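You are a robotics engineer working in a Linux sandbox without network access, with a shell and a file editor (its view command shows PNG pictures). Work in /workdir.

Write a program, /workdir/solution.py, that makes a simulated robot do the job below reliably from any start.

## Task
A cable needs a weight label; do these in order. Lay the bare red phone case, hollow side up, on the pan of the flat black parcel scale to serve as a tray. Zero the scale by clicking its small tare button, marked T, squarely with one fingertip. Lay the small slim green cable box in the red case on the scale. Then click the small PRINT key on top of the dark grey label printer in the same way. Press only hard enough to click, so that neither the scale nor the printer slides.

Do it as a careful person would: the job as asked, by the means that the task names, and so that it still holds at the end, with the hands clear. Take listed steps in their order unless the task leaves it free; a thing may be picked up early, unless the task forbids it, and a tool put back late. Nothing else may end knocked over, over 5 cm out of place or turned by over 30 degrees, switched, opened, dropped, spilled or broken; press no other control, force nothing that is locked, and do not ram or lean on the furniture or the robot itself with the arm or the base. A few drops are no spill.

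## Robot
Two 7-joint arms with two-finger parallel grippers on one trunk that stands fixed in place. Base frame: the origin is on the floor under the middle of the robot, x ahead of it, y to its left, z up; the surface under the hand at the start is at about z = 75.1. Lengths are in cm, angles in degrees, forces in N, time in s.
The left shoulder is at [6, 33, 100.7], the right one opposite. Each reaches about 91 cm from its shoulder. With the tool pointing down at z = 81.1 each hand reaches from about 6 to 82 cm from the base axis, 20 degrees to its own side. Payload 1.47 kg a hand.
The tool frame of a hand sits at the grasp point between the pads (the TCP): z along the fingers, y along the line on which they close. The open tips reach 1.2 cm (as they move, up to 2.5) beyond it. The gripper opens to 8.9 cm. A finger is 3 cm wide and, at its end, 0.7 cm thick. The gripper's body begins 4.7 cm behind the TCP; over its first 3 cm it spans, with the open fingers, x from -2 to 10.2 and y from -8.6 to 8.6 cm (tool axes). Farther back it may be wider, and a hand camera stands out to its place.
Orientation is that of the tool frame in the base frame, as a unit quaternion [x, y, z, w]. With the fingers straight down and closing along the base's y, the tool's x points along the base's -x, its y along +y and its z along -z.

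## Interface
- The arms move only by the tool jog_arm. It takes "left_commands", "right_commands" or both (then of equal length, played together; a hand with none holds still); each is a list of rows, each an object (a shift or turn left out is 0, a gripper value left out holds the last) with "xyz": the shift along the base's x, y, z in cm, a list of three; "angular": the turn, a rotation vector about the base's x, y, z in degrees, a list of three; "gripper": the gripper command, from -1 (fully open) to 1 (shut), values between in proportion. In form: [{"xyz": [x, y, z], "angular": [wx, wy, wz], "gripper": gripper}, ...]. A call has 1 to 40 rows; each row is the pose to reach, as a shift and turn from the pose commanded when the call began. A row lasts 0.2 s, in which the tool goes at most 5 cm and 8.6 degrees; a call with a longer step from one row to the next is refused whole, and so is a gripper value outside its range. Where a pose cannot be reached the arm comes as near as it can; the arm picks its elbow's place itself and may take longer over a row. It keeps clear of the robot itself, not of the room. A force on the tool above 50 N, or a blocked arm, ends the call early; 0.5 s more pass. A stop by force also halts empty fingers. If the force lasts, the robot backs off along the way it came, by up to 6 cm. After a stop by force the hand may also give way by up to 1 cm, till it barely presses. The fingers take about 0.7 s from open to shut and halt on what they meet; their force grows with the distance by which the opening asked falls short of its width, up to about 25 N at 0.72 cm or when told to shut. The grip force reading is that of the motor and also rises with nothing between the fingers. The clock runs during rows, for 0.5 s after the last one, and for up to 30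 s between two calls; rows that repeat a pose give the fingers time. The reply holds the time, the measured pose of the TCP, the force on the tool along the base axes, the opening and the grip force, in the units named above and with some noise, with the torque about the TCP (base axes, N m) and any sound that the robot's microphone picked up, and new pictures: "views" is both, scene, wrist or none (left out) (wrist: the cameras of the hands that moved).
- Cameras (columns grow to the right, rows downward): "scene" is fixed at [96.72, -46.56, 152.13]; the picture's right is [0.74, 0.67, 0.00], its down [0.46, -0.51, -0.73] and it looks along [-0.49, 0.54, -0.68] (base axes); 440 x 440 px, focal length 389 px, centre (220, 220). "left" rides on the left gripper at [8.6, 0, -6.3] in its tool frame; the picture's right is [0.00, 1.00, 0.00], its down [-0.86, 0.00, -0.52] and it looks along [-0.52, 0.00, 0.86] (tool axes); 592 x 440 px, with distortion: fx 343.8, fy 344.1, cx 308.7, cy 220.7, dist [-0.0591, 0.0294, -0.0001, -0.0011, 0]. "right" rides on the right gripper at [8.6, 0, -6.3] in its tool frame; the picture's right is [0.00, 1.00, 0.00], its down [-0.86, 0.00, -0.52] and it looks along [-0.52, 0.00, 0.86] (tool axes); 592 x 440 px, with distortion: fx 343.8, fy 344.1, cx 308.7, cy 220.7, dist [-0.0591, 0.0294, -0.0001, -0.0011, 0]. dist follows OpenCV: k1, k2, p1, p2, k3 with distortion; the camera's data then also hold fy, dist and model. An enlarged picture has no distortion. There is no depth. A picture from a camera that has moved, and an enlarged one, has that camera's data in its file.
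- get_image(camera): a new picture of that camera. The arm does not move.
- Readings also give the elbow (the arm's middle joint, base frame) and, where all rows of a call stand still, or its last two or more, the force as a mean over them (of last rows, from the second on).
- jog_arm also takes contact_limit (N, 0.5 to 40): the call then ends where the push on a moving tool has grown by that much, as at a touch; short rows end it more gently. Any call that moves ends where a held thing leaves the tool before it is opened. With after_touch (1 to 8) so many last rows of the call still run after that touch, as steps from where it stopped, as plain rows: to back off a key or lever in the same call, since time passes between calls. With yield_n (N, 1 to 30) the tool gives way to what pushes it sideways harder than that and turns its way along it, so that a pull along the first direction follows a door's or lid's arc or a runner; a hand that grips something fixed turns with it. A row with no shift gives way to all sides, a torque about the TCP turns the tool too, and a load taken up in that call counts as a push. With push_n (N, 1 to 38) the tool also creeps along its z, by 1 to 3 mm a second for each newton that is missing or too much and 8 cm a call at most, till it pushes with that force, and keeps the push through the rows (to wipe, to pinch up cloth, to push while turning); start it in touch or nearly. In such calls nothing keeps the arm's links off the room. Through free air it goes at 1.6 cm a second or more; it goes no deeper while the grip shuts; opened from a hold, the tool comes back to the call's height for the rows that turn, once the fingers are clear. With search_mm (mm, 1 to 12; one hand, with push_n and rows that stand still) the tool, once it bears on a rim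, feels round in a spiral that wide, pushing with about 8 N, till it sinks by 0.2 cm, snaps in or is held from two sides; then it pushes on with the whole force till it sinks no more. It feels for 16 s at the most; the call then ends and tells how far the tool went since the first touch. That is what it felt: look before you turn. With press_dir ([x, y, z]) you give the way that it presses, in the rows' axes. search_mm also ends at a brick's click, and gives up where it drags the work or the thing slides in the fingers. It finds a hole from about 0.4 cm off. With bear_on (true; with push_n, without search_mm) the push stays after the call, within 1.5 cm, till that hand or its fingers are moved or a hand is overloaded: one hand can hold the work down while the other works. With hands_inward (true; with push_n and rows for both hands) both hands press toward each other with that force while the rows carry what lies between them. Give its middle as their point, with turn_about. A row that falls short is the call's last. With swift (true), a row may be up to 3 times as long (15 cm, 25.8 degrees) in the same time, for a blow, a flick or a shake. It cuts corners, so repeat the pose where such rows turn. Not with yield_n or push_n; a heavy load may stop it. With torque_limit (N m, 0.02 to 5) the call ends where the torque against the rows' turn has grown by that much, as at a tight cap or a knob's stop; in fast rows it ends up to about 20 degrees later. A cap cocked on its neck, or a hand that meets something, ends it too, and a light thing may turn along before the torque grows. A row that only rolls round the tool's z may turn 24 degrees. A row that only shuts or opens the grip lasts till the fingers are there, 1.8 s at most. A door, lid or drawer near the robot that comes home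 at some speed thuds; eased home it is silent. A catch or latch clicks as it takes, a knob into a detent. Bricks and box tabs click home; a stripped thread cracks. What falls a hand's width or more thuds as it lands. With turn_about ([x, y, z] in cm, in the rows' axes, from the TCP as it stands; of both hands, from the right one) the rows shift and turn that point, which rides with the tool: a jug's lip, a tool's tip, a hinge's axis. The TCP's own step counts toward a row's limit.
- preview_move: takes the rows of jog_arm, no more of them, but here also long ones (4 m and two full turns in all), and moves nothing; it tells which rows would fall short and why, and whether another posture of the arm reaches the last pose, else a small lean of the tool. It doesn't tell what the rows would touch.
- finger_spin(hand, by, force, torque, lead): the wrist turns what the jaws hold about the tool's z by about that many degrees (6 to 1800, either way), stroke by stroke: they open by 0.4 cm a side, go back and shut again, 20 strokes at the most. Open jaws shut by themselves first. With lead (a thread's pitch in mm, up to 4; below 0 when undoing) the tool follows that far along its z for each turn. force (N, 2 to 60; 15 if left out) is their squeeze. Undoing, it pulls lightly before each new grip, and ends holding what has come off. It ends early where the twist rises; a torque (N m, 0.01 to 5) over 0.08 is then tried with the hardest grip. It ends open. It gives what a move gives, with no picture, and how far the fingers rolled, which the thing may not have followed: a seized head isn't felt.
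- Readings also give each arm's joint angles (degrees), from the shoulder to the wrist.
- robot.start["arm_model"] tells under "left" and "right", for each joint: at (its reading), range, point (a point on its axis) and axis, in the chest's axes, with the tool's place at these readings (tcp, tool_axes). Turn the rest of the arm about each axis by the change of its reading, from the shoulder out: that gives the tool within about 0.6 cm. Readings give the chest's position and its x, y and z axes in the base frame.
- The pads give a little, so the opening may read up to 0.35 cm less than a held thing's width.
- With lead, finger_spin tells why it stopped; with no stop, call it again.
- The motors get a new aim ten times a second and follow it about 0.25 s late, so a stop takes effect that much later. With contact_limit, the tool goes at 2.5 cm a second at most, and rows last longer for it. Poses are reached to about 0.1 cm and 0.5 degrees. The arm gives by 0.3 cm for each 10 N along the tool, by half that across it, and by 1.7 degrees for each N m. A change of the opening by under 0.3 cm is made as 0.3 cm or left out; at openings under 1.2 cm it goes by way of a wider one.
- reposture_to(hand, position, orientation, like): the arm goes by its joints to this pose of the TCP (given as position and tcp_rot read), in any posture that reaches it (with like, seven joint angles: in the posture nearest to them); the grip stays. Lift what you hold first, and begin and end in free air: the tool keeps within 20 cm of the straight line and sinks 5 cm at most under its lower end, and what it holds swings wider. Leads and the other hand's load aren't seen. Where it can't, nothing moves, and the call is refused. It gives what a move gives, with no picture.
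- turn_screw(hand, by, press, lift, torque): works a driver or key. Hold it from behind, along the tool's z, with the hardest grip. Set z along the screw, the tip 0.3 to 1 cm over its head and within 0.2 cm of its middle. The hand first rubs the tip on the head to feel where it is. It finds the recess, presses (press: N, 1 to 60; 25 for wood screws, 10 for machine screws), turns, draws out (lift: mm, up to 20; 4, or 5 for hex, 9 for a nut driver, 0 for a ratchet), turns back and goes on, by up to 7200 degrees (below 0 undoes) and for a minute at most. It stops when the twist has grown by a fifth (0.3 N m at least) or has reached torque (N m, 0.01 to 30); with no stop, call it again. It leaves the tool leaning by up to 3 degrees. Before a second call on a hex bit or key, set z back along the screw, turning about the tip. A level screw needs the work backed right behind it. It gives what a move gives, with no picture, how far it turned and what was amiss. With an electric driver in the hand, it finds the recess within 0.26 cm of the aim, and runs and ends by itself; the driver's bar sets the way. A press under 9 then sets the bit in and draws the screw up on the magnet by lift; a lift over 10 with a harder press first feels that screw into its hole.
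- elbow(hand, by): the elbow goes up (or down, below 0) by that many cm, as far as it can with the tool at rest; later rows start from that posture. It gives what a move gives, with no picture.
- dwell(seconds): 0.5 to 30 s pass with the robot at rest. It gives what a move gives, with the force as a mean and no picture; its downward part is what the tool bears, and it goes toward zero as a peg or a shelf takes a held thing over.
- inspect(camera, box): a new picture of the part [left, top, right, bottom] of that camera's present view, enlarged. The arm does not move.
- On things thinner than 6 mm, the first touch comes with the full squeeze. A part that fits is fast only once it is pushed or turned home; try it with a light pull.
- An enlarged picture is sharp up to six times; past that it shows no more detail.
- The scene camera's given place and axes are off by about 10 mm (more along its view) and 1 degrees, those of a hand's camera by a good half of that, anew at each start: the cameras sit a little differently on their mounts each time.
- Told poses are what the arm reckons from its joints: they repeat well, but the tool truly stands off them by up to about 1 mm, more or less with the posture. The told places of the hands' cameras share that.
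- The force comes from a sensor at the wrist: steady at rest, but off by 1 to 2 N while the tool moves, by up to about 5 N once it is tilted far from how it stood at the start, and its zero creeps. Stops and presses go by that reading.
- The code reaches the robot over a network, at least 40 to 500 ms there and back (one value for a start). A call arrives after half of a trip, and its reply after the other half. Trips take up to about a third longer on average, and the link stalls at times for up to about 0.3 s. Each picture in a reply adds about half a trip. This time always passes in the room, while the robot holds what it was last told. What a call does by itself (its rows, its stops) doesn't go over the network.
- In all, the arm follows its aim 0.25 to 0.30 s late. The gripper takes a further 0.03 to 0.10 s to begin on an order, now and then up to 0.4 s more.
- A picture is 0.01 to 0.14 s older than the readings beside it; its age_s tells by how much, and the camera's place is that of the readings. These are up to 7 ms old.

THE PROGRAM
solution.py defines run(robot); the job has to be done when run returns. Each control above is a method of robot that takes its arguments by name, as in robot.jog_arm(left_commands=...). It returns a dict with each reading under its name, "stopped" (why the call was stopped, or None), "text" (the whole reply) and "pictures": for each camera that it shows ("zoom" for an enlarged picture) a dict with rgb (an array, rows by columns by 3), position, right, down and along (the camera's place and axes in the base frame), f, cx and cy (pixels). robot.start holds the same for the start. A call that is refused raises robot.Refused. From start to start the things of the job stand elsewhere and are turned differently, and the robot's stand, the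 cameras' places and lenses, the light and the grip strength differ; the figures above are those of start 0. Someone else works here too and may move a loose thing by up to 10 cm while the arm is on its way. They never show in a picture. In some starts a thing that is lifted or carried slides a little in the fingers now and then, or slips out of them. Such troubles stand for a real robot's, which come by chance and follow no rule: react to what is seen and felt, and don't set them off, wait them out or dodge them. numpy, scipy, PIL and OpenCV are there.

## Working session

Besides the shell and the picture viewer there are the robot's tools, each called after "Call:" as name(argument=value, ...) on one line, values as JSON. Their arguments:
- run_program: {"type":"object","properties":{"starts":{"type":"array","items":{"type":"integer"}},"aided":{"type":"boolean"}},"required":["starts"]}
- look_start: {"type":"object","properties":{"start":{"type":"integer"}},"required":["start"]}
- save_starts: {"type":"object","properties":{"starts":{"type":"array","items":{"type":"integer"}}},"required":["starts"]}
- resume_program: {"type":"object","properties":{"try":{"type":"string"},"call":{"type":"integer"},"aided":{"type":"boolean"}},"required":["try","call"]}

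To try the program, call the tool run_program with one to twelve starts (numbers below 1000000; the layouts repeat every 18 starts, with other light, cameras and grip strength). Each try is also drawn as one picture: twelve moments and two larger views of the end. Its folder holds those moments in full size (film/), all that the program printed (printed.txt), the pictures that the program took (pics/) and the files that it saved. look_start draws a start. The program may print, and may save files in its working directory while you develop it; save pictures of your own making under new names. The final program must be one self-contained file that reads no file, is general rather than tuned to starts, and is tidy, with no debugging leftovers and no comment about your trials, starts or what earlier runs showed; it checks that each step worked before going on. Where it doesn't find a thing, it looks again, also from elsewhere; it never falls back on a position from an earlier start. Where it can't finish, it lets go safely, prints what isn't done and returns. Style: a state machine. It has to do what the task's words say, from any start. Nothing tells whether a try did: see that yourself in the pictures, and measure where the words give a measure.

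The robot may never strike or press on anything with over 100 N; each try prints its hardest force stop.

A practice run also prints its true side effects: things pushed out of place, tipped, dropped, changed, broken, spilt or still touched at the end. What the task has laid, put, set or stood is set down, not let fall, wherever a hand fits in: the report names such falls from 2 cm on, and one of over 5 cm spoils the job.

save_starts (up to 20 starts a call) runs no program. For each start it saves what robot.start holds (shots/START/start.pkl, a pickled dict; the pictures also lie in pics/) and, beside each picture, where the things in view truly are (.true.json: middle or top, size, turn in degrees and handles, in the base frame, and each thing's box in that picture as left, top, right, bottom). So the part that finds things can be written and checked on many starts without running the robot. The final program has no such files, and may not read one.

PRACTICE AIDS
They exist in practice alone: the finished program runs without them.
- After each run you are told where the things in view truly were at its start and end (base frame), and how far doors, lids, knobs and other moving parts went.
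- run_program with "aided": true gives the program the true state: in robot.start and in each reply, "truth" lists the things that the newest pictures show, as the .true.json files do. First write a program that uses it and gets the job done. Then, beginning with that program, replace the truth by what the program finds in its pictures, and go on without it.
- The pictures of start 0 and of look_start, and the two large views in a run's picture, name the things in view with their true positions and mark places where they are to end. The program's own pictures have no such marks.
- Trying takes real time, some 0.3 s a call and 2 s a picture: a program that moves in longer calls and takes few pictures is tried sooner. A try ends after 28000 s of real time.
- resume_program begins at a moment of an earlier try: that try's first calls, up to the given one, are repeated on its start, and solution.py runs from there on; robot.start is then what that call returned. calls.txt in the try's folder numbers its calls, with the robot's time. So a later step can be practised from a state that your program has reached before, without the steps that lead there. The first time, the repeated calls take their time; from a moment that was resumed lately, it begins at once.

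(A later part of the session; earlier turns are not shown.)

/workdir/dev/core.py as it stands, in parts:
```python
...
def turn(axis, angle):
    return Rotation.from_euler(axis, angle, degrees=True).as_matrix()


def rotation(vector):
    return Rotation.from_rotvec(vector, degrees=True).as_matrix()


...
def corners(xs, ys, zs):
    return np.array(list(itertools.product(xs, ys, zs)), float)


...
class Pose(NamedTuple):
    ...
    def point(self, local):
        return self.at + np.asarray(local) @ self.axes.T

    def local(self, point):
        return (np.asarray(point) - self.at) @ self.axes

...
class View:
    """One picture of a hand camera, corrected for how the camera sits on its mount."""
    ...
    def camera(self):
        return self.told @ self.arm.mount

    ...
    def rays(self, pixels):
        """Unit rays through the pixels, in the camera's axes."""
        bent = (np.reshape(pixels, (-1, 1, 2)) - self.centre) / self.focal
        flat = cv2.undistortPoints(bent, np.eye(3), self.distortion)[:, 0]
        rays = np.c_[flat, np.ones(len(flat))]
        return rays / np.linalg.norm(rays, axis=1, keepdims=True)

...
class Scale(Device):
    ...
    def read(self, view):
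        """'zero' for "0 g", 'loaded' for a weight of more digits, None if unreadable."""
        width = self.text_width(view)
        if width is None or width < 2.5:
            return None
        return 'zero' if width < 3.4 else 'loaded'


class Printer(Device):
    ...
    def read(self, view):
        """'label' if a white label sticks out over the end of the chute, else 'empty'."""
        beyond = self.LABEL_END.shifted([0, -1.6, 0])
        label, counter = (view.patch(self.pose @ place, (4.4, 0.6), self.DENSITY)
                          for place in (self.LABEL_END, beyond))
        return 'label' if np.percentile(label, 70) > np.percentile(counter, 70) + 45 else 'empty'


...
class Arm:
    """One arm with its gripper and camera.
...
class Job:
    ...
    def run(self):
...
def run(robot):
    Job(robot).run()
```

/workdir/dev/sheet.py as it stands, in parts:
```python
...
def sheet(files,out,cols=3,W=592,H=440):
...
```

```bash
cd /workdir && for s in 28 31; do echo == $s; grep -n -B12 -A12 "SETBACK" runs/006_start$s/trace.txt | cut -c1-190; done; cat dev/tab.py; python3 dev/tab.py | head -40
```

```text
== 28
65-   23 rep l t 43.6 [41.48, 31.59, 95.63] [2, -26, 0, 144, 0, 56, 0] F [-0.3, 0.0, 0.1] w 8.9 0.1    
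66-   24 jog l t 44.5 [41.45, 31.63, 95.66] [2, -26, 0, 145, 0, 56, 0] F [-0.1, -0.2, -0.1] w 8.9 0.1 PIC   
67- find red case [36.14 31.76 75.33] yaw 147.2 tilt 0.2 (16.4, 8.0, 1.1) ov 0.99 vis 1.00
68-   25 rep l t 46.1 [36.11, 31.74, 89.36] [3, -28, 0, 156, 0, 52, -30] F [0.0, -0.3, 0.3] w 8.9 0.1    
69-   26 preview every row is in reach
70-   27 jog l t 47.2 [36.11, 31.73, 89.36] [3, -28, 0, 156, 0, 52, -30] F [0.5, -0.3, 0.0] w 8.9 0.1 PIC   
71- find red case [36.24 31.77 75.4 ] yaw 147.3 tilt 0.5 (16.4, 8.0, 1.1) ov 1.00 vis 1.00
72- refined case [36.25 31.76 75.53] yaw 147.3 tilt 0.0 | box [45.61 17.5  75.21] yaw 13.0 tilt 0.1
73-   28 jog l t 48.8 [36.19, 31.79, 81.78] [3, -16, -1, 162, 0, 34, -30] F [0.2, -0.4, 0.0] w 8.9 0.1    
74-   29 jog l t 49.7 [36.22, 31.77, 81.87] [3, -16, -1, 162, 0, 34, -30] F [0.2, -0.2, -0.2] w 8.9 0.0 PIC   
75- find red case [33.62 26.21 75.32] yaw 148.5 tilt 0.4 (16.4, 8.0, 1.1) ov 0.99 vis 0.90
76- find red case [33.62 26.21 75.32] yaw 148.5 tilt 0.4 (16.4, 8.0, 1.1) ov 0.99 vis 0.90
77:SETBACK take_case the red case is not where it was
78-   30 jog l t 51.4 [36.28, 31.8, 87.58] [3, -26, -1, 158, 0, 48, -30] F [-0.2, -0.4, -0.3] w 8.9 0.0    
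79-   31 rep l t 52.9 [38.64, 24.96, 95.29] [13, -30, 0, 148, 0, 56, 0] F [0.0, -0.4, 0.2] w 8.9 0.1    
80-   32 jog l t 53.8 [38.62, 25.0, 95.21] [13, -30, 0, 148, 0, 56, -1] F [0.1, -0.1, -0.2] w 8.9 0.2 PIC   
81- find red case [33.55 26.38 75.27] yaw 148.7 tilt 1.3 (16.4, 8.0, 1.1) ov 0.98 vis 1.00
82-   33 rep l t 55.1 [33.46, 26.42, 89.34] [13, -33, 0, 160, 0, 53, -18] F [0.2, 0.0, 0.3] w 8.9 0.1    
83-   34 preview every row is in reach
84-   35 jog l t 56.2 [33.5, 26.4, 89.37] [13, -33, 0, 159, 0, 54, -18] F [0.2, -0.1, 0.0] w 8.9 0.2 PIC   
85- find red case [33.67 26.32 75.37] yaw 148.6 tilt 0.7 (16.4, 8.0, 1.1) ov 0.99 vis 1.00
86- refined case [33.66 26.33 75.53] yaw 148.6 tilt 0.0 | box [45.61 17.5  75.21] yaw 13.0 tilt 0.1
87-   36 jog l t 57.9 [33.59, 26.33, 81.82] [13, -20, 0, 165, 0, 35, -18] F [0.2, -0.4, -0.3] w 8.9 0.0    
88-   37 jog l t 58.8 [33.58, 26.33, 81.82] [13, -21, 0, 165, 0, 35, -18] F [0.2, -0.3, 0.3] w 8.9 0.1 PIC   
89- find red case [33.67 26.3  75.42] yaw 148.6 tilt 0.3 (16.4, 8.0, 1.1) ov 0.99 vis 1.00
== 31
131-   66 rep l t 106.6 [32.48, 51.24, 94.91] [-34, -33, -1, 151, 0, 57, 0] F [0.2, -0.4, -0.1] w 8.88 0.2    
132-   67 jog l t 107.5 [32.49, 51.23, 94.93] [-34, -33, -1, 151, -1, 57, 0] F [0.1, -0.7, -0.3] w 8.88 0.1 PIC   
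133- find cable box [28.41 48.14 75.66] yaw 148.8 tilt 1.3 (9.8, 3.0, 1.8) ov 0.98 vis 1.00
134-   68 rep l t 109.8 [28.43, 48.17, 90.47] [-33, -37, -1, 160, -1, 57, -65] F [-0.1, -0.6, -0.2] w 8.88 0.0    
135-   69 preview every row is in reach
136-   70 jog l t 110.8 [28.45, 48.19, 90.48] [-33, -37, -1, 160, -1, 57, -64] F [-0.1, -0.6, -0.2] w 8.88 0.2 PIC   
137- find cable box [28.33 48.18 75.38] yaw 148.4 tilt 0.9 (9.8, 3.0, 1.8) ov 0.97 vis 1.00
138- refined case [45.93 -6.99 76.71] yaw 92.4 tilt 0.9 | box [28.35 48.11 75.53] yaw 148.5 tilt 0.0
139-   71 jog l t 112.4 [28.39, 48.13, 82.99] [-32, -26, -2, 167, -2, 39, -65] F [0.0, -0.3, 0.1] w 8.88 0.0    
140-   72 jog l t 113.2 [28.38, 48.13, 83.0] [-32, -26, -2, 167, -2, 39, -65] F [0.0, -0.3, 0.0] w 8.88 0.1 PIC   
141- find cable box [29.89 40.32 75.28] yaw 148.4 tilt 0.5 (9.8, 3.0, 1.8) ov 0.99 vis 0.74
142- find cable box [29.89 40.32 75.28] yaw 148.4 tilt 0.5 (9.8, 3.0, 1.8) ov 0.99 vis 0.74
143:SETBACK take_box the cable box is not where it was
144-   73 jog l t 114.9 [28.35, 48.1, 87.56] [-32, -34, -2, 163, -2, 51, -64] F [-0.3, -0.6, 0.0] w 8.88 0.1    
145-   74 rep l t 117.0 [34.88, 41.89, 95.2] [-17, -38, 0, 154, 0, 59, 0] F [-0.3, -0.5, -0.2] w 8.88 0.0    
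146-   75 jog l t 117.9 [34.89, 41.86, 95.22] [-17, -38, 0, 154, 0, 59, 0] F [-0.4, -0.7, -0.2] w 8.88 0.0 PIC   
147- find cable box [29.93 40.34 75.53] yaw 148.6 tilt 1.2 (9.8, 3.0, 1.8) ov 0.99 vis 1.00
148-   76 rep l t 119.9 [29.92, 40.36, 90.46] [-17, -43, 0, 163, 0, 60, -49] F [-0.1, -0.5, -0.3] w 8.88 0.1    
149-   77 preview every row is in reach
150-   78 jog l t 120.9 [29.94, 40.36, 90.48] [-17, -43, 0, 163, 0, 60, -49] F [-0.2, -0.4, -0.1] w 8.88 0.0 PIC   
151- find cable box [29.96 40.4  75.39] yaw 148.4 tilt 1.2 (9.8, 3.0, 1.8) ov 0.96 vis 1.00
152- refined case [45.93 -6.99 76.71] yaw 92.4 tilt 0.9 | box [29.97 40.32 75.53] yaw 148.6 tilt 0.0
153-   79 jog l t 122.5 [29.95, 40.32, 83.04] [-17, -32, 0, 170, 0, 41, -48] F [0.0, -0.4, -0.2] w 8.88 0.1    
154-   80 jog l t 123.4 [29.94, 40.32, 83.03] [-17, -32, 0, 170, 0, 41, -48] F [-0.1, -0.4, -0.2] w 8.88 0.0 PIC   
155- find cable box [29.94 40.41 75.39] yaw 148.5 tilt 0.6 (9.8, 3.0, 1.8) ov 0.97 vis 1.00
import pickle,json,numpy as np,sys
for s in range(18):
    d=pickle.load(open(f'shots/{s}/start.pkl','rb'))
    T={}
    for c in ['scene','left','right']:
        for t in json.load(open(f'shots/{s}/pics/000_{c}.true.json'))['things']:
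            T.setdefault(t['name'],t)
    def f(n):
        t=T.get(n)
        if not t: return 'NONE'
        return f"{t.get('centre',t.get('top'))} {t.get('size','')} {t.get('yaw','')}"
    print(s,'L',d['left_position'],'R',d['right_position'],'chest',d['chest position'],'cam',d['pictures']['scene']['position'])
    print('   case',f('red phone case'),'| box',f('cable box'),'| key',f('print key'))
    print('   scale',f('parcel scale'),'| pan',f('parcel scale pan'),'| T',f('parcel scale tare button'))
0 L [42.12, 19.17, 107.4] R [42.87, -17.3, 102.75] chest [-0.0, -0.0, 100.69] cam [ 96.72 -46.56 152.13]
   case [33.0, 12.7, 75.3] [7.6, 16.0] -147.0 | box [47.2, 13.3, 76.0] [3.0, 9.8, 1.8] -18.0 | key [88.8, 0.3, 83.3]  
   scale [46.6, -11.3, 76.0] [17.0, 22.0, 1.8] -96.0 | pan [48.4, -11.5, 76.9] [14.6, 14.0] -96.0 | T [37.4, -15.8, 77.0]  
1 L [41.28, 20.92, 108.41] R [38.3, -8.33, 106.35] chest [0.0, -0.01, 100.7] cam [ 91.53  49.47 155.19]
   case [29.4, 15.2, 74.3] [7.6, 16.0] 154.0 | box [33.4, 33.8, 75.0] [3.0, 9.8, 1.8] 81.0 | key [83.3, 5.8, 82.4]  
   scale [42.0, -9.0, 75.0] [17.0, 22.0, 1.8] -92.0 | pan [43.8, -9.1, 75.9] [14.6, 14.0] -92.0 | T [33.2, -14.2, 76.0]  
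2 L [42.0, 19.4, 108.15] R [39.97, -23.34, 103.44] chest [0.0, -0.01, 100.7] cam [101.27 -20.94 163.91]
   case [40.0, 7.1, 75.0] [7.6, 16.0] 60.0 | box [41.6, 23.4, 75.7] [3.0, 9.8, 1.8] -1.0 | key [87.9, -3.2, 83.0]  
   scale [46.0, -15.8, 75.7] [17.0, 22.0, 1.8] -95.0 | pan [47.8, -16.0, 76.6] [14.6, 14.0] -95.0 | T [36.9, -20.6, 76.7]  
3 L [42.57, 18.18, 103.93] R [43.34, -16.23, 101.54] chest [0.01, 0.01, 100.72] cam [ 80.79  57.39 158.38]
   case [38.3, 9.6, 74.8] [7.6, 16.0] -151.0 | box [40.1, 26.3, 75.5] [3.0, 9.8, 1.8] -25.0 | key [84.5, 4.2, 82.8]  
   scale [43.1, -10.2, 75.5] [17.0, 22.0, 1.8] -92.0 | pan [44.9, -10.3, 76.4] [14.6, 14.0] -92.0 | T [34.3, -15.4, 76.5]  
4 L [38.36, 25.89, 108.65] R [55.76, -5.79, 102.22] chest [-0.01, 0.01, 100.71] cam [ 61.95  79.95 148.53]
   case [27.4, 15.9, 74.9] [7.6, 16.0] -16.0 | box [27.1, 32.1, 75.6] [3.0, 9.8, 1.8] -14.0 | key [84.5, 15.7, 82.9]  
   scale [45.1, -3.3, 75.6] [17.0, 22.0, 1.8] -86.0 | pan [46.9, -3.2, 76.5] [14.6, 14.0] -86.0 | T NONE
5 L [43.09, 16.84, 104.49] R [41.51, -20.49, 104.84] chest [-0.01, -0.02, 100.7] cam [ 71.55 -42.92 168.73]
   case [42.3, 9.5, 76.0] [7.6, 16.0] -86.0 | box [37.0, 40.3, 76.7] [3.0, 9.8, 1.8] -180.0 | key [88.7, -3.4, 84.1]  
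   scale [46.9, -16.6, 76.7] [17.0, 22.0, 1.8] -94.0 | pan [48.7, -16.7, 77.6] [14.6, 14.0] -94.0 | T [38.0, -21.5, 77.7]  
6 L [43.68, 15.28, 102.53] R [41.85, -19.75, 105.47] chest [0.0, -0.0, 100.69] cam [102.55   3.61 162.33]
   case [29.2, -9.5, 74.8] [7.6, 16.0] 1.0 | box [39.3, 20.4, 75.5] [3.0, 9.8, 1.8] 10.0 | key [86.8, 3.3, 82.8]  
   scale [48.0, -16.9, 75.5] [17.0, 22.0, 1.8] -84.0 | pan [49.8, -16.7, 76.4] [14.6, 14.0] -84.0 | T [40.0, -23.3, 76.5]  
7 L [40.81, 21.95, 103.16] R [38.12, -9.0, 107.04] chest [-0.0, 0.02, 100.7] cam [ 68.17 -63.07 144.97]
   case [32.5, 16.8, 75.4] [7.6, 16.0] 96.0 | box [40.2, 44.7, 76.1] [3.0, 9.8, 1.8] -36.0 | key [84.4, 3.2, 83.4]  
   scale [42.9, -10.7, 76.1] [17.0, 22.0, 1.8] -93.0 | pan [44.7, -10.8, 77.0] [14.6, 14.0] -93.0 | T [34.0, -15.7, 77.1]  
8 L [41.27, 21.02, 103.97] R [44.38, -12.93, 102.71] chest [0.01, -0.01, 100.71] cam [ 99.81 -14.5  158.53]
   case [26.0, 2.2, 74.6] [7.6, 16.0] -178.0 | box [30.6, 37.6, 75.3] [3.0, 9.8, 1.8] -46.0 | key [83.7, 0.6, 82.7]  
   scale [42.3, -13.5, 75.3] [17.0, 22.0, 1.8] -93.0 | pan [44.1, -13.6, 76.2] [14.6, 14.0] -93.0 | T [33.4, -18.6, 76.3]  
9 L [38.06, 9.21, 106.47] R [50.22, -33.31, 103.65] chest [0.0, 0.01, 100.7] cam [100.15  43.65 152.8 ]
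   case [39.7, 1.8, 74.9] [7.6, 16.0] -120.0 | box [47.3, 24.4, 75.6] [3.0, 9.8, 1.8] -162.0 | key [88.7, -10.1, 82.9]  
   scale [46.4, -21.5, 75.6] [17.0, 22.0, 1.8] -97.0 | pan [48.2, -21.7, 76.5] [14.6, 14.0] -97.0 | T NONE
10 L [38.31, 26.02, 112.0] R [45.2, -9.64, 105.38] chest [0.01, 0.0, 100.71] cam [ 89.91 -38.82 159.56]
   case [36.3, 31.8, 74.8] [7.6, 16.0] -123.0 | box [45.7, 17.7, 75.5] [3.0, 9.8, 1.8] -77.0 | key [89.9, 8.7, 82.9]  
   scale [51.2, -11.9, 75.5] [17.0, 22.0, 1.8] -84.0 | pan [53.0, -11.7, 76.4] [14.6, 14.0] -84.0 | T [43.3, -18.4, 76.5]  
11 L [44.39, 40.01, 104.53] R [50.7, 2.36, 104.01] chest [-0.0, -0.01, 100.72] cam [ -6.13 112.84 168.75]
   case [37.8, 33.0, 75.8] [7.6, 16.0] -179.0 | box [22.3, 51.3, 76.5] [3.0, 9.8, 1.8] -121.0 | key [85.3, 17.1, 83.8]  
   scale [46.7, -3.7, 76.5] [17.0, 22.0, 1.8] -83.0 | pan [48.5, -3.5, 77.4] [14.6, 14.0] -83.0 | T NONE
12 L [36.49, 28.46, 109.36] R [45.29, -9.49, 101.91] chest [-0.0, -0.0, 100.72] cam [105.42  34.44 163.97]
   case [37.1, 12.9, 75.5] [7.6, 16.0] 79.0 | box [29.9, 48.1, 76.2] [3.0, 9.8, 1.8] 163.0 | key [87.0, 9.5, 83.6]  
   scale [46.3, -6.9, 76.2] [17.0, 22.0, 1.8] -90.0 | pan [48.1, -6.9, 77.1] [14.6, 14.0] -90.0 | T [37.8, -12.5, 77.2]  
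13 L [41.86, 35.22, 104.45] R [37.69, -10.58, 111.25] chest [-0.01, -0.0, 100.7] cam [ 98.61  63.73 154.49]
```

View /workdir/runs/006_start19/film.png

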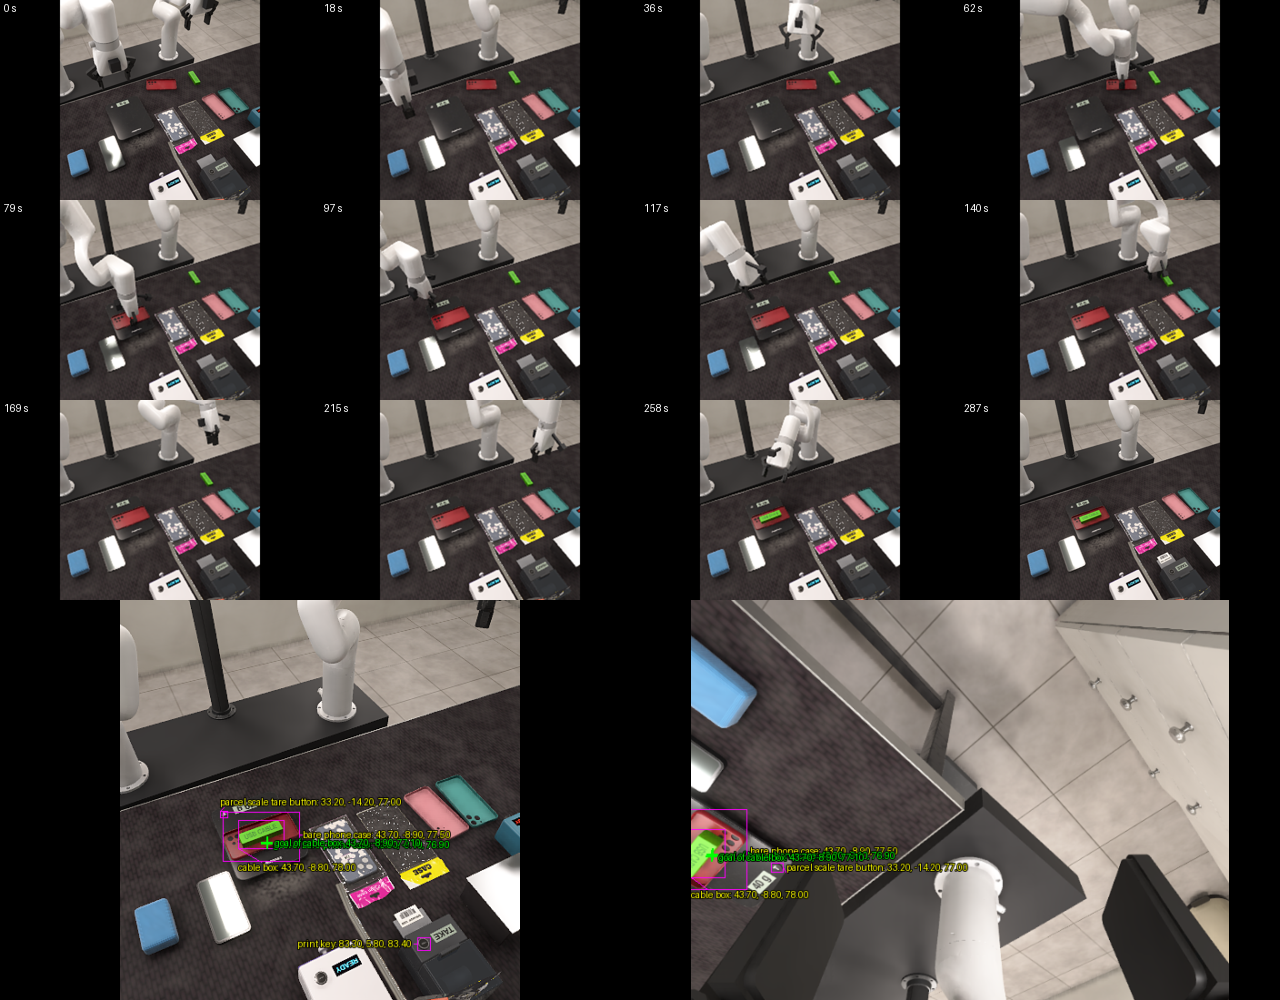

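```bash
cd /workdir && cat dev/t1.py; cat dev/ed.py; cat dev/sheet.py; for d in runs/006_*; do echo $d $(grep -c PIC $d/trace.txt) $(grep -E "^ read" $d/trace.txt | awk '{printf "%s ", $3}') $(grep -E "^ find scale None" <(sed -n '/SURVEYED/,$p' $d/trace.txt) | wc -l) $(grep -E "^ find printer None" <(sed -n '/SURVEYED/,$p' $d/trace.txt) | wc -l) $(tail -2 $d/trace.txt | head -1 | awk '{print $5}'); done
```

```text
from core import *
import pickle,time
np.set_printoptions(precision=2,suppress=True,linewidth=200)
class Rb: pass
L=pickle.load(open('runs/003_start1/log.pkl','rb'))
rb=Rb(); rb.start=L[0][1]
arms={h:Arm(rb,h) for h in('left','right')}
V=[]
for t,l in L[1:]:
    for h in arms:
        if h in l['pictures']:
            arms[h].reply=l; V.append((t,h,View(l['pictures'][h],arms[h])))
for h in arms:
    arms[h].mount,z=calibrate([v for t,hh,v in V if t=='cal' and hh==h]); print(h,arms[h].mount.at,z)
job=Job(rb)
def P(p): return None if p is None else '%s yaw %.1f tilt %.1f'%(p.at,heading(p.axes[:,0]),p.tilt)
for t,h,v in V:
    t0=time.time(); out=[]
    for th in job.case,job.box:
        s=th.find(v,z)
        if s: out.append('%s %s %s ov %.2f vis %.2f'%(th.name[:3],P(s.pose),s.size[1],s.overlap,s.visible))
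    for d in job.scale,job.printer:
        d.pose=d.find(v,z)
        if d.pose: out.append('%s %s %s'%(d.name,P(d.pose)[:-9],d.read(v)))
    print(t,h[0],'%.1fs'%(time.time()-t0),' | '.join(out))
def edit(pairs,f='dev/core.py'):
    s=open(f).read()
    for p in pairs:
        if len(p)==2:
            assert s.count(p[0])==1,(s.count(p[0]),p[0]); s=s.replace(*p)
        else:
            assert s.count(p[0])==1,(s.count(p[0]),p[0]); i=s.index(p[0]); j=s.index(p[1],i+len(p[0])); s=s[:i]+p[2]+s[j:]
    open(f,'w').write(s)
import sys,cv2,glob,numpy as np,os
def sheet(files,out,cols=3,W=592,H=440):
    ims=[]
    for f in files:
        im=cv2.imread(f) if isinstance(f,str) else f
        k=min(W/im.shape[1],H/im.shape[0]); im=cv2.resize(im,None,fx=k,fy=k,interpolation=cv2.INTER_AREA)[:H,:W]
        c=np.zeros((H,W,3),np.uint8); c[:im.shape[0],:im.shape[1]]=im
        if isinstance(f,str): cv2.putText(c,os.path.basename(f)[:-4],(5,18),0,0.55,(0,255,255),1)
        ims.append(c)
    while len(ims)%cols: ims.append(ims[0]*0)
    cv2.imwrite(out,np.vstack([np.hstack(ims[i:i+cols]) for i in range(0,len(ims),cols)]),[1,90])
if __name__=='__main__':
    cols=int(sys.argv[1]); W=min(592,1800//cols)
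    sheet(sys.argv[2:],'dev/s.jpg',cols,W,W*440//592)
runs/006_start19 44 loaded zero loaded empty label 5 0 287.1
runs/006_start20 33 loaded zero loaded empty label 3 3 174.1
runs/006_start21 35 loaded zero loaded empty label 5 3 223.2
runs/006_start23 35 loaded zero loaded empty label 5 3 238.8
runs/006_start24 28 loaded zero loaded empty label 3 0 161.4
runs/006_start25 31 loaded zero loaded empty label 5 0 166.2
runs/006_start26 31 loaded zero loaded empty label 5 0 188.3
runs/006_start27 35 loaded zero loaded empty label 5 3 217.1
runs/006_start28 36 loaded zero loaded empty label 5 1 195.6
runs/006_start29 31 loaded zero loaded empty label 5 0 206.9
runs/006_start30 31 loaded zero loaded empty label 5 0 171.1
runs/006_start31 34 loaded zero loaded empty label 5 0 185.1
```

```bash
cd /workdir && cat > dev/dev_views.py <<'EOF'
import sys,pickle,re,numpy as np,cv2
from sheet import sheet
def views(run,name):
    D=pickle.load(open(run+'/log.pkl','rb')); L=D['log']
    lines=open(run+'/trace.txt').read().split('SURVEYED')[1].splitlines()
    out=[];n=None
    for l in lines:
        m=re.match(r'\s+(\d+) jog .*PIC',l)
        if m: n=int(m.group(1))
        if l.startswith(' find '+name) and n:
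            p=list(L[n][2]['pictures'].values())[0]
            im=np.ascontiguousarray(p['rgb'][...,::-1]); cv2.putText(im,'%s %d %s'%(run[-7:],n,'None' if 'None' in l else 'ok'),(5,22),0,0.7,(0,255,255),2)
            out.append(im)
    return out
if __name__=='__main__':
    ims=sum([views(r,sys.argv[1]) for r in sys.argv[2:]],[])
    sheet(ims,'dev/s.jpg',4,450,334)
EOF
python3 dev/dev_views.py scale runs/006_start25 runs/006_start30
```

```text
(no output)
```

View /workdir/dev/s.jpg

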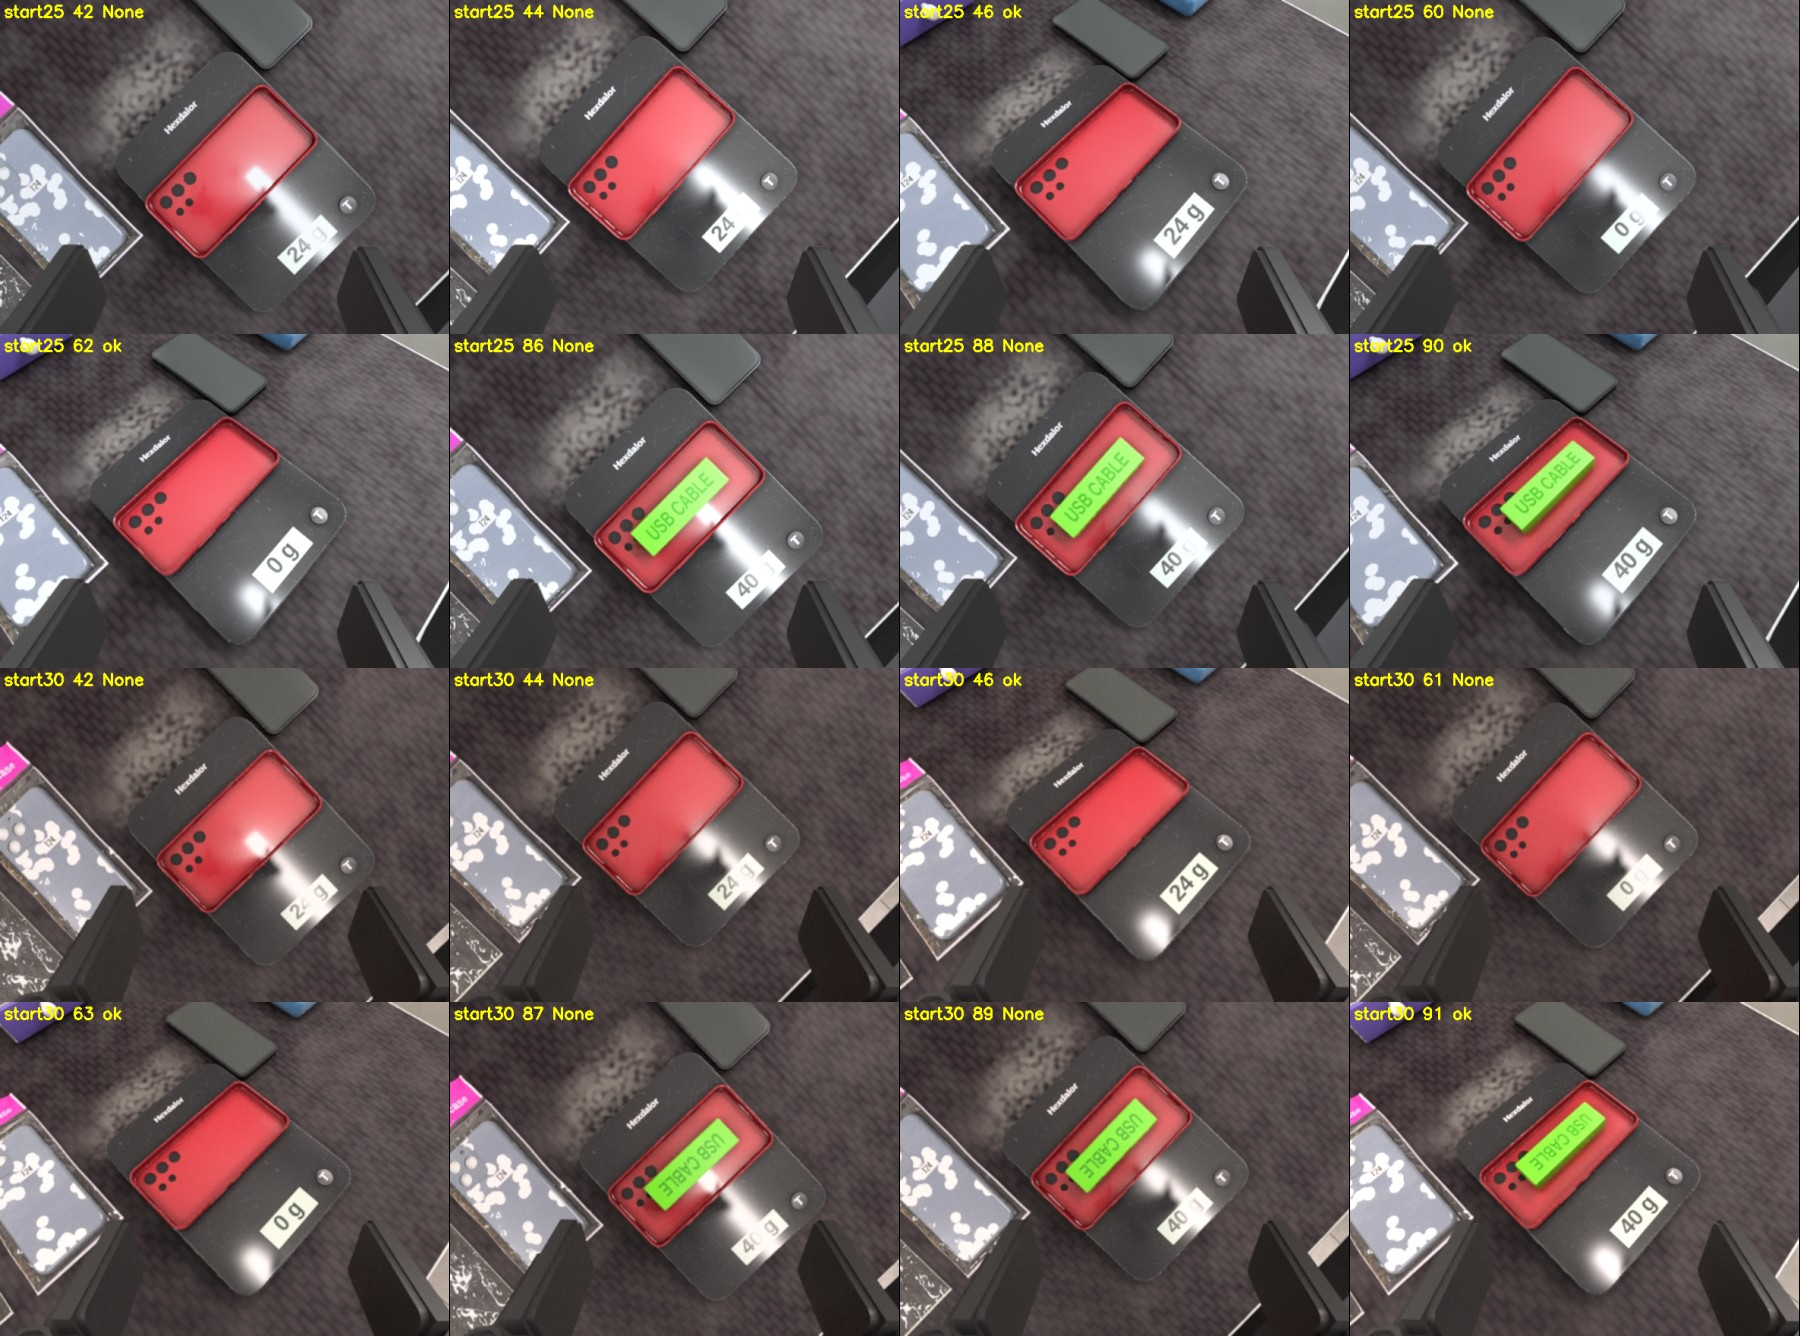

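```bash
cd /workdir && python3 dev/dev_views.py printer runs/006_start20 runs/006_start23 runs/006_start28 runs/006_start25
```

```text
(no output)
```

View /workdir/dev/s.jpg

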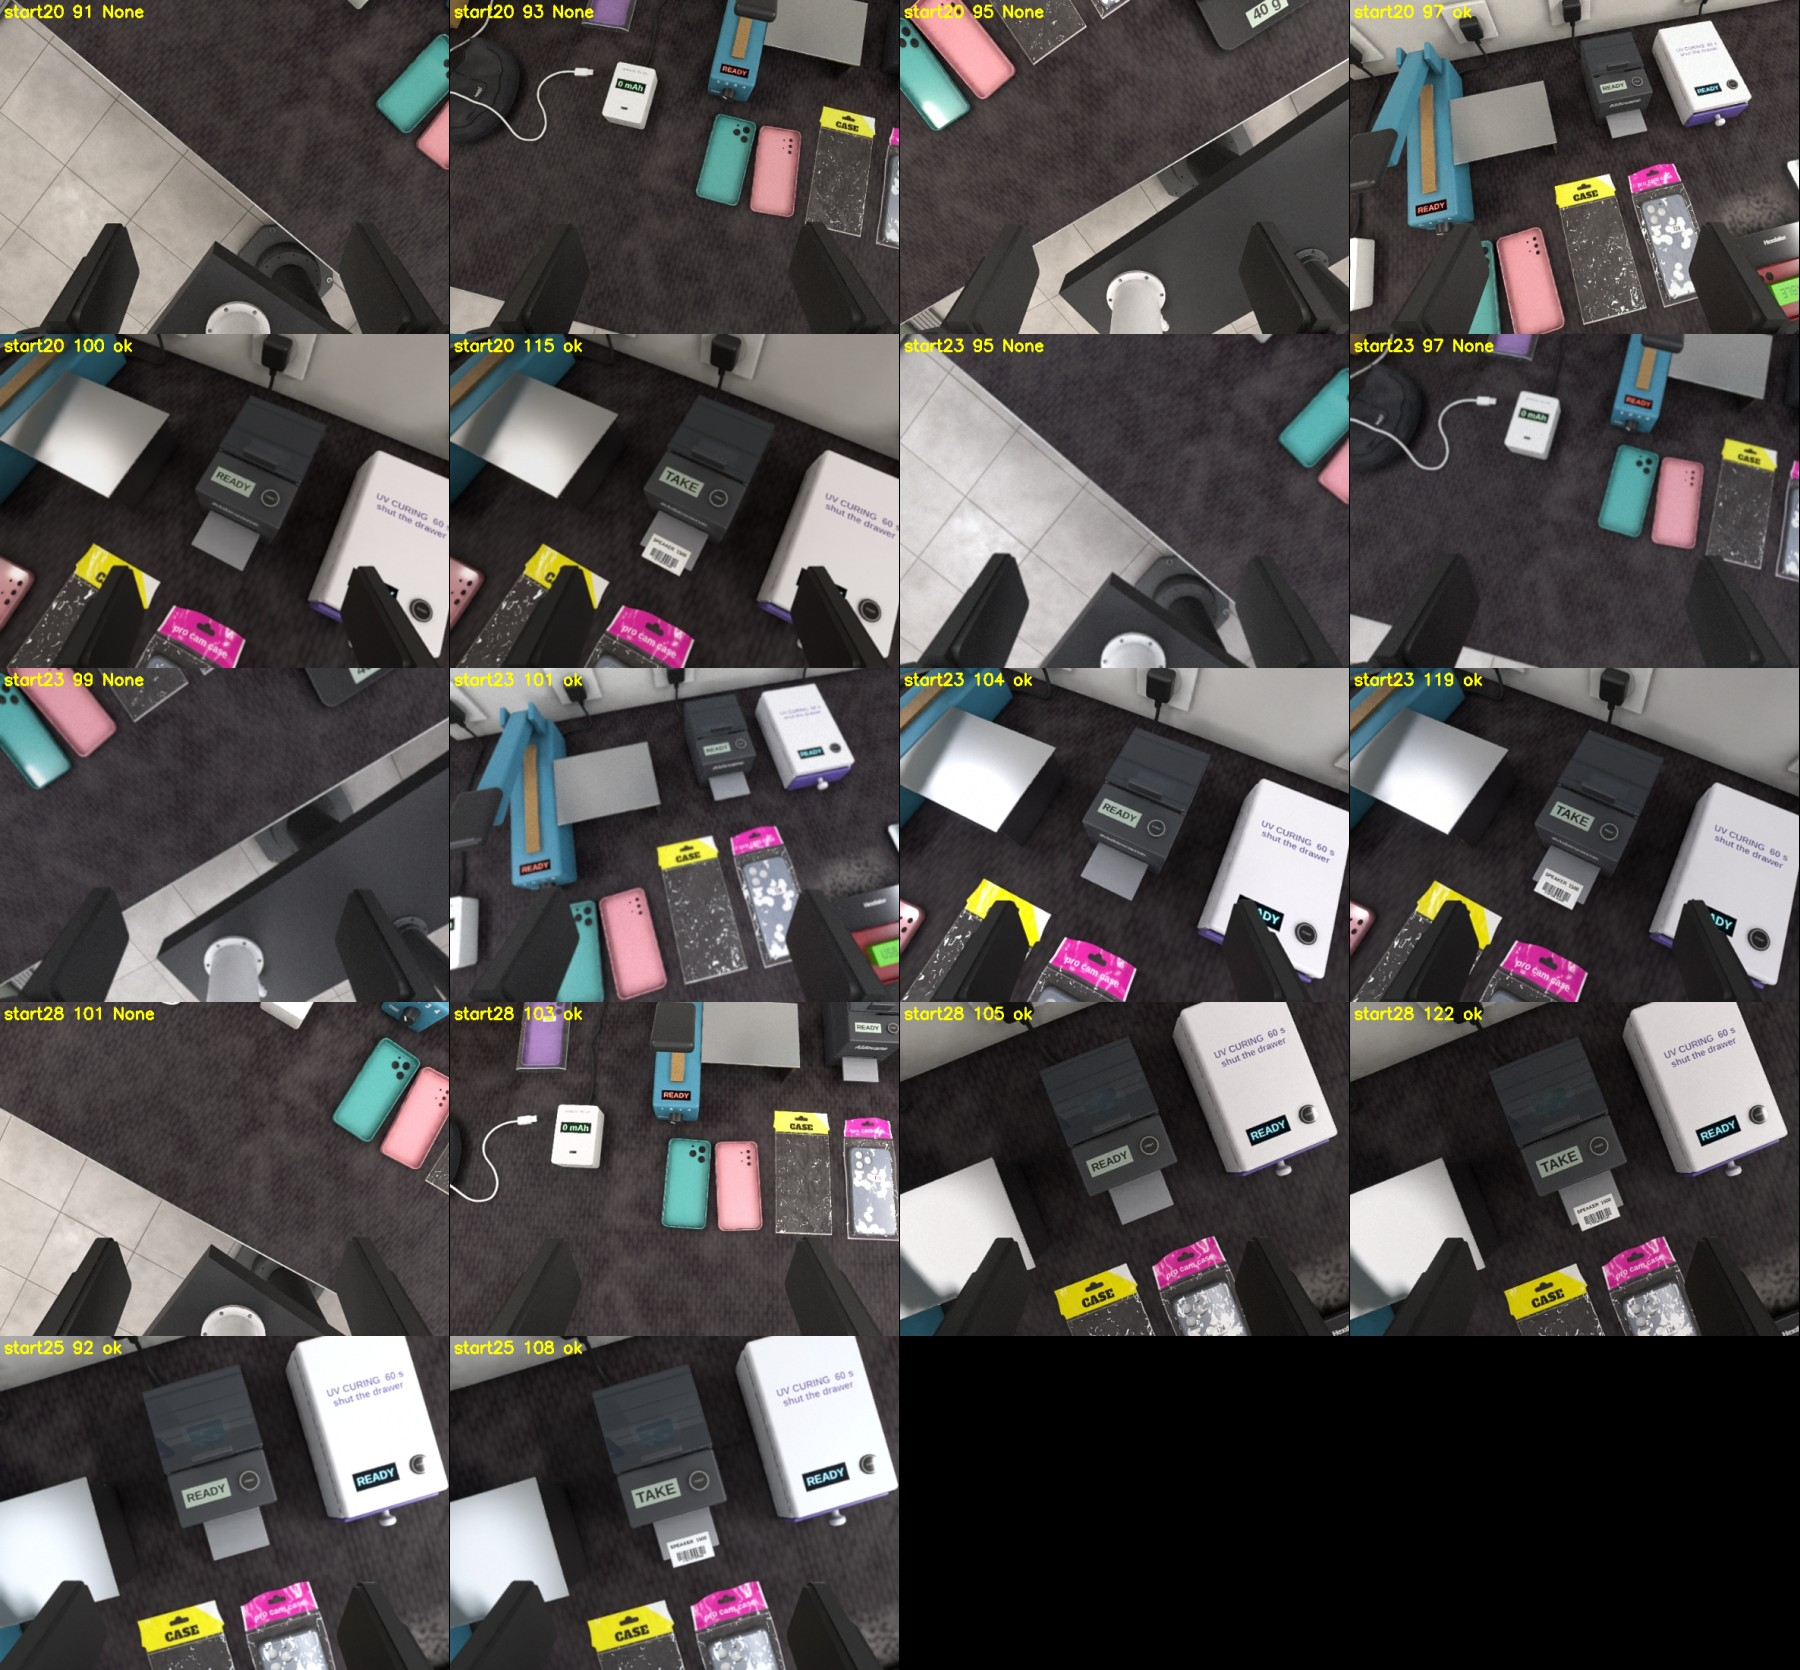

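```bash
cd /workdir && cat > dev/v2.py <<'EOF'
import sys,pickle,numpy as np,cv2
from sheet import sheet
run=sys.argv[1]
L=pickle.load(open(run+'/log.pkl','rb'))['log']
ims=[]
for n in map(int,sys.argv[2:]):
    for c,p in L[n][2]['pictures'].items():
        im=np.ascontiguousarray(p['rgb'][...,::-1]); cv2.putText(im,'%d %s'%(n,c),(5,22),0,0.7,(0,255,255),2); ims.append(im)
sheet(ims,'dev/s.jpg',min(3,len(ims)))
EOF
python3 dev/v2.py runs/006_start23 0 97 101; python3 -c "
import pickle
L=pickle.load(open('runs/006_start23/log.pkl','rb'))['log']
import pprint; pprint.pprint(L[0][2]['arm_model']['left'])"
```

```text
{'at': [92.68, -42.94, -55.35, 126.22, -34.65, 83.19, -129.4],
 'axis': [[0.0, 0.0, -1.0],
          [0.9989, -0.0468, 0.0],
          [-0.0319, -0.6804, -0.7321],
          [0.5962, 0.575, -0.5604],
          [-0.6283, 0.7686, 0.1202],
          [0.7746, 0.6324, 0.005],
          [-0.0028, -0.0044, 1.0]],
 'point': [[6.0, 33.0, 0.0],
           [6.0, 33.0, 0.0],
           [6.93, 52.94, 21.45],
           [11.15, 50.55, 23.48],
           [36.54, 26.4, 25.72],
           [36.54, 26.4, 25.72],
           [41.37, 20.56, 16.01]],
 'range': [[-175.0, 175.0],
           [-116.0, 118.0],
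           [-175.0, 175.0],
           [-3.0, 181.0],
           [-175.0, 175.0],
           [-95.0, 178.0],
           [-175.0, 175.0]],
 'slides': [False, False, False, False, False, False, False],
 'tcp': [41.41, 20.62, 1.03],
 'tool_axes': [[-1.0, 0.0029, -0.0028],
               [0.0029, 1.0, 0.0044],
               [0.0028, 0.0044, -1.0]]}
```

View /workdir/dev/s.jpg

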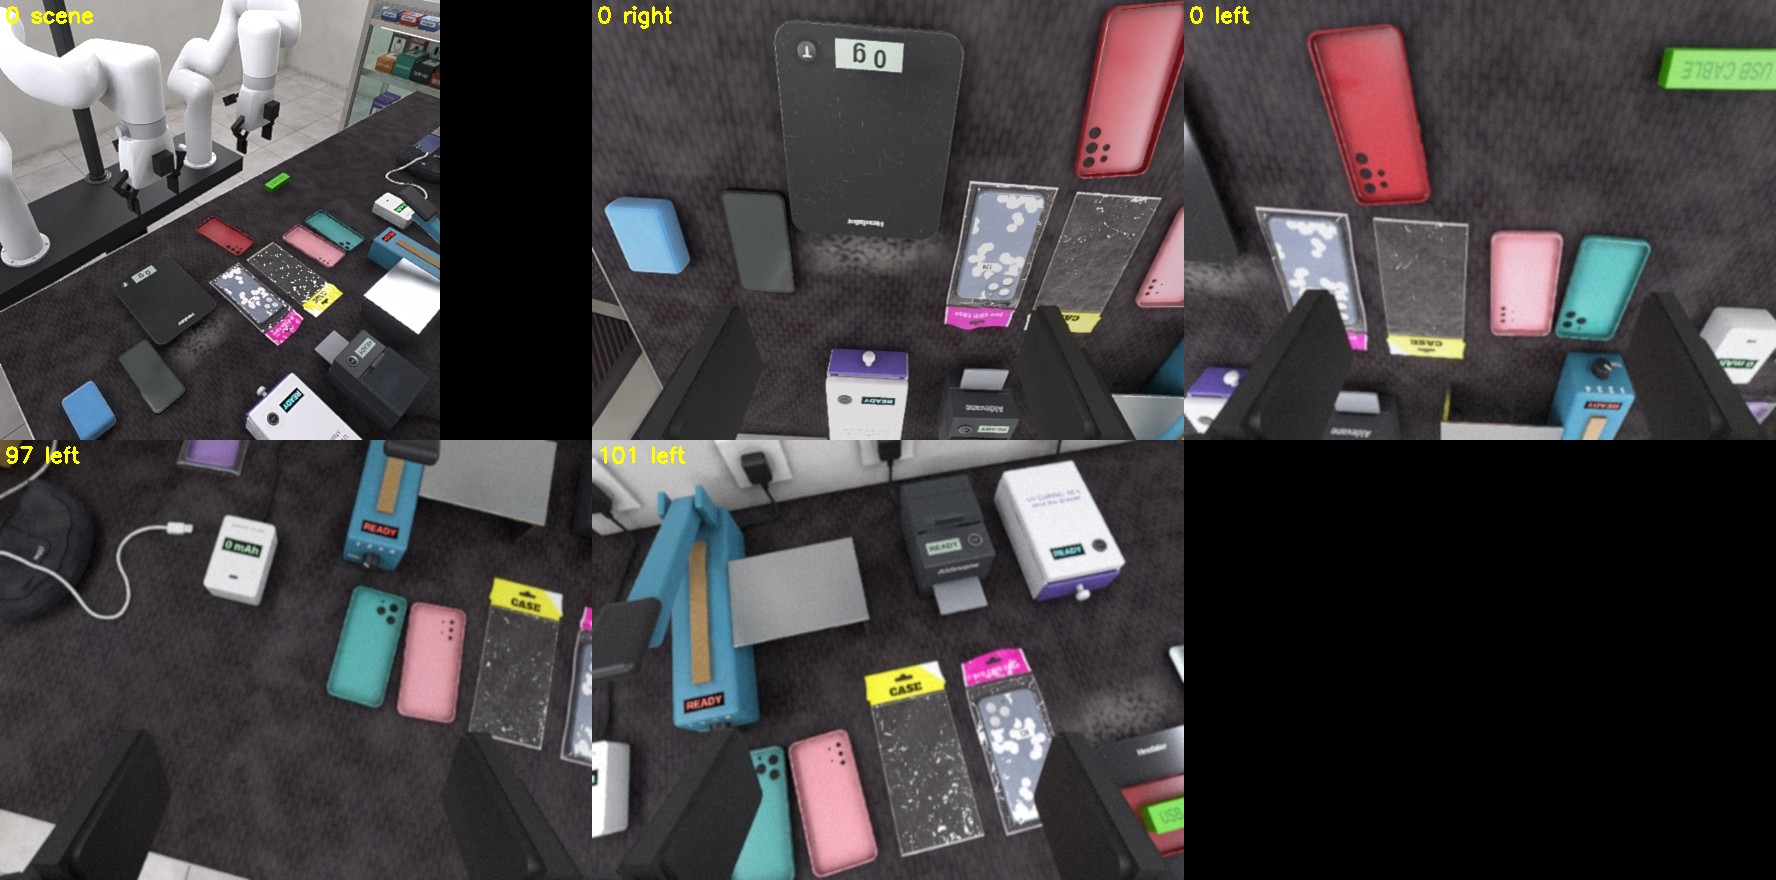

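```bash
cd /workdir && cat > dev/clear.py <<'EOF'
import sys,pickle,glob,re,numpy as np
from core import *
np.set_printoptions(precision=1,suppress=True,linewidth=200)
class Rb: pass
def load(run):
    D=pickle.load(open(run+'/log.pkl','rb')); L=D['log']
    rb=Rb(); rb.start=L[0][2]; arms={h:Arm(rb,h) for h in('left','right')}
    for h in arms: arms[h].mount=Pose(*D['mount'][h])
    m=re.findall(r'find printer \[(.*?)\] yaw (\S+)',open(run+'/trace.txt').read())[-1]
    key=Pose(np.array(m[0].split(),float),turn('z',float(m[1])))
    return D,L,arms,key
def fk(model,q):
    R=np.eye(3); p=np.zeros(3); pts=[]
    for a,pt,at,v in zip(model['axis'],model['point'],model['at'],q):
        pts.append(p+R@np.array(pt))
        r=rotation(np.array(a)*(v-at)); p=p+R@(np.array(pt)-r@np.array(pt)); R=R@r
    c=np.array([0,0,100.7])
    return Pose(p+R@np.array(model['tcp'])+c,R@np.array(model['tool_axes']).T),np.array(pts)+c
if __name__=='__main__':
    D,L,arms,key=load('runs/006_start23')
    A=np.zeros((3,3));b=np.zeros(3)
    for n,px in (97,(436,22)),(101,(40,233)):
        a=arms['left']; a.reply=L[n][2]; v=View(a.reply['pictures']['left'],a)
        d=v.rays(np.array([px],float))[0]@v.camera.axes.T; M=np.eye(3)-np.outer(d,d); A+=M; b+=M@v.camera.at
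    h=np.linalg.solve(A,b); print('handle',h,'above counter',h[2]-D['counter'],'in key frame',key.local(h))
    hl=key.local(h)
    hand=np.concatenate([corners((-1.5,1.5),(-5.2,0,5.2),(1.3,)),corners((-2,4,10.2),(-8.6,0,8.6),(-4.7,))])
    for run in sys.argv[1:]:
        D,L,arms,key=load(run); M=L[0][2]['arm_model']; prev=L[0][2]; worst=(99,0); low=(99,0); dip=(0,0); both=(99,0)
        for n,(c,k,r) in enumerate(L):
            if not isinstance(r,dict) or 'left_position' not in r: continue
            if c=='reposture_to':
                s=k['hand']; q0,q1=np.array(prev[s+'_joint angles']),np.array(r[s+'_joint angles'])
                for t in np.linspace(0,1,30):
                    T,_=fk(M[s],q0+t*(q1-q0)); P=key.local(T.point(hand))
                    d=np.linalg.norm(P-np.clip(P,hl+[-6,0,-30],hl+[0,30,1.5]),axis=1).min()
                    worst=min(worst,(round(d,1),n))
                    low=min(low,(round(T.point(hand)[:,2].min()-D['counter'],1),n))
                    d=np.linalg.norm(P-np.clip(P,[-25,-4,-9],[20,20,1.5]),axis=1).min(); both=min(both,(round(d,1),n))
            prev=r
        print(run,'handle clearance',*worst,'| lowest',*low,'| printer row',*both)
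EOF
python3 dev/clear.py runs/006_*
```

```text
handle [76.  32.8 96.9] above counter 21.72524548582976 in key frame [-35.1 -15.4  13.3]
runs/006_start19 handle clearance 6.2 163 | lowest 10.7 42 | printer row 9.4 161
runs/006_start20 handle clearance 16.6 98 | lowest 10.7 42 | printer row 6.5 101
runs/006_start21 handle clearance 6.4 118 | lowest 10.7 42 | printer row 8.8 104
runs/006_start23 handle clearance 17.3 102 | lowest 10.7 42 | printer row 6.1 105
runs/006_start24 handle clearance 6.9 107 | lowest 10.7 42 | printer row 7.7 104
runs/006_start25 handle clearance 6.7 109 | lowest 9.9 47 | printer row 8.8 107
runs/006_start26 handle clearance 6.4 112 | lowest 10.7 87 | printer row 8.9 96
runs/006_start27 handle clearance 17.5 102 | lowest 10.6 87 | printer row 8.2 105
runs/006_start28 handle clearance 7.4 123 | lowest 10.0 55 | printer row 6.9 120
runs/006_start29 handle clearance 6.6 110 | lowest 10.2 47 | printer row 9.5 108
runs/006_start30 handle clearance 7.1 109 | lowest 10.2 47 | printer row 8.9 94
runs/006_start31 handle clearance 6.1 118 | lowest 10.3 47 | printer row 9.3 102
```

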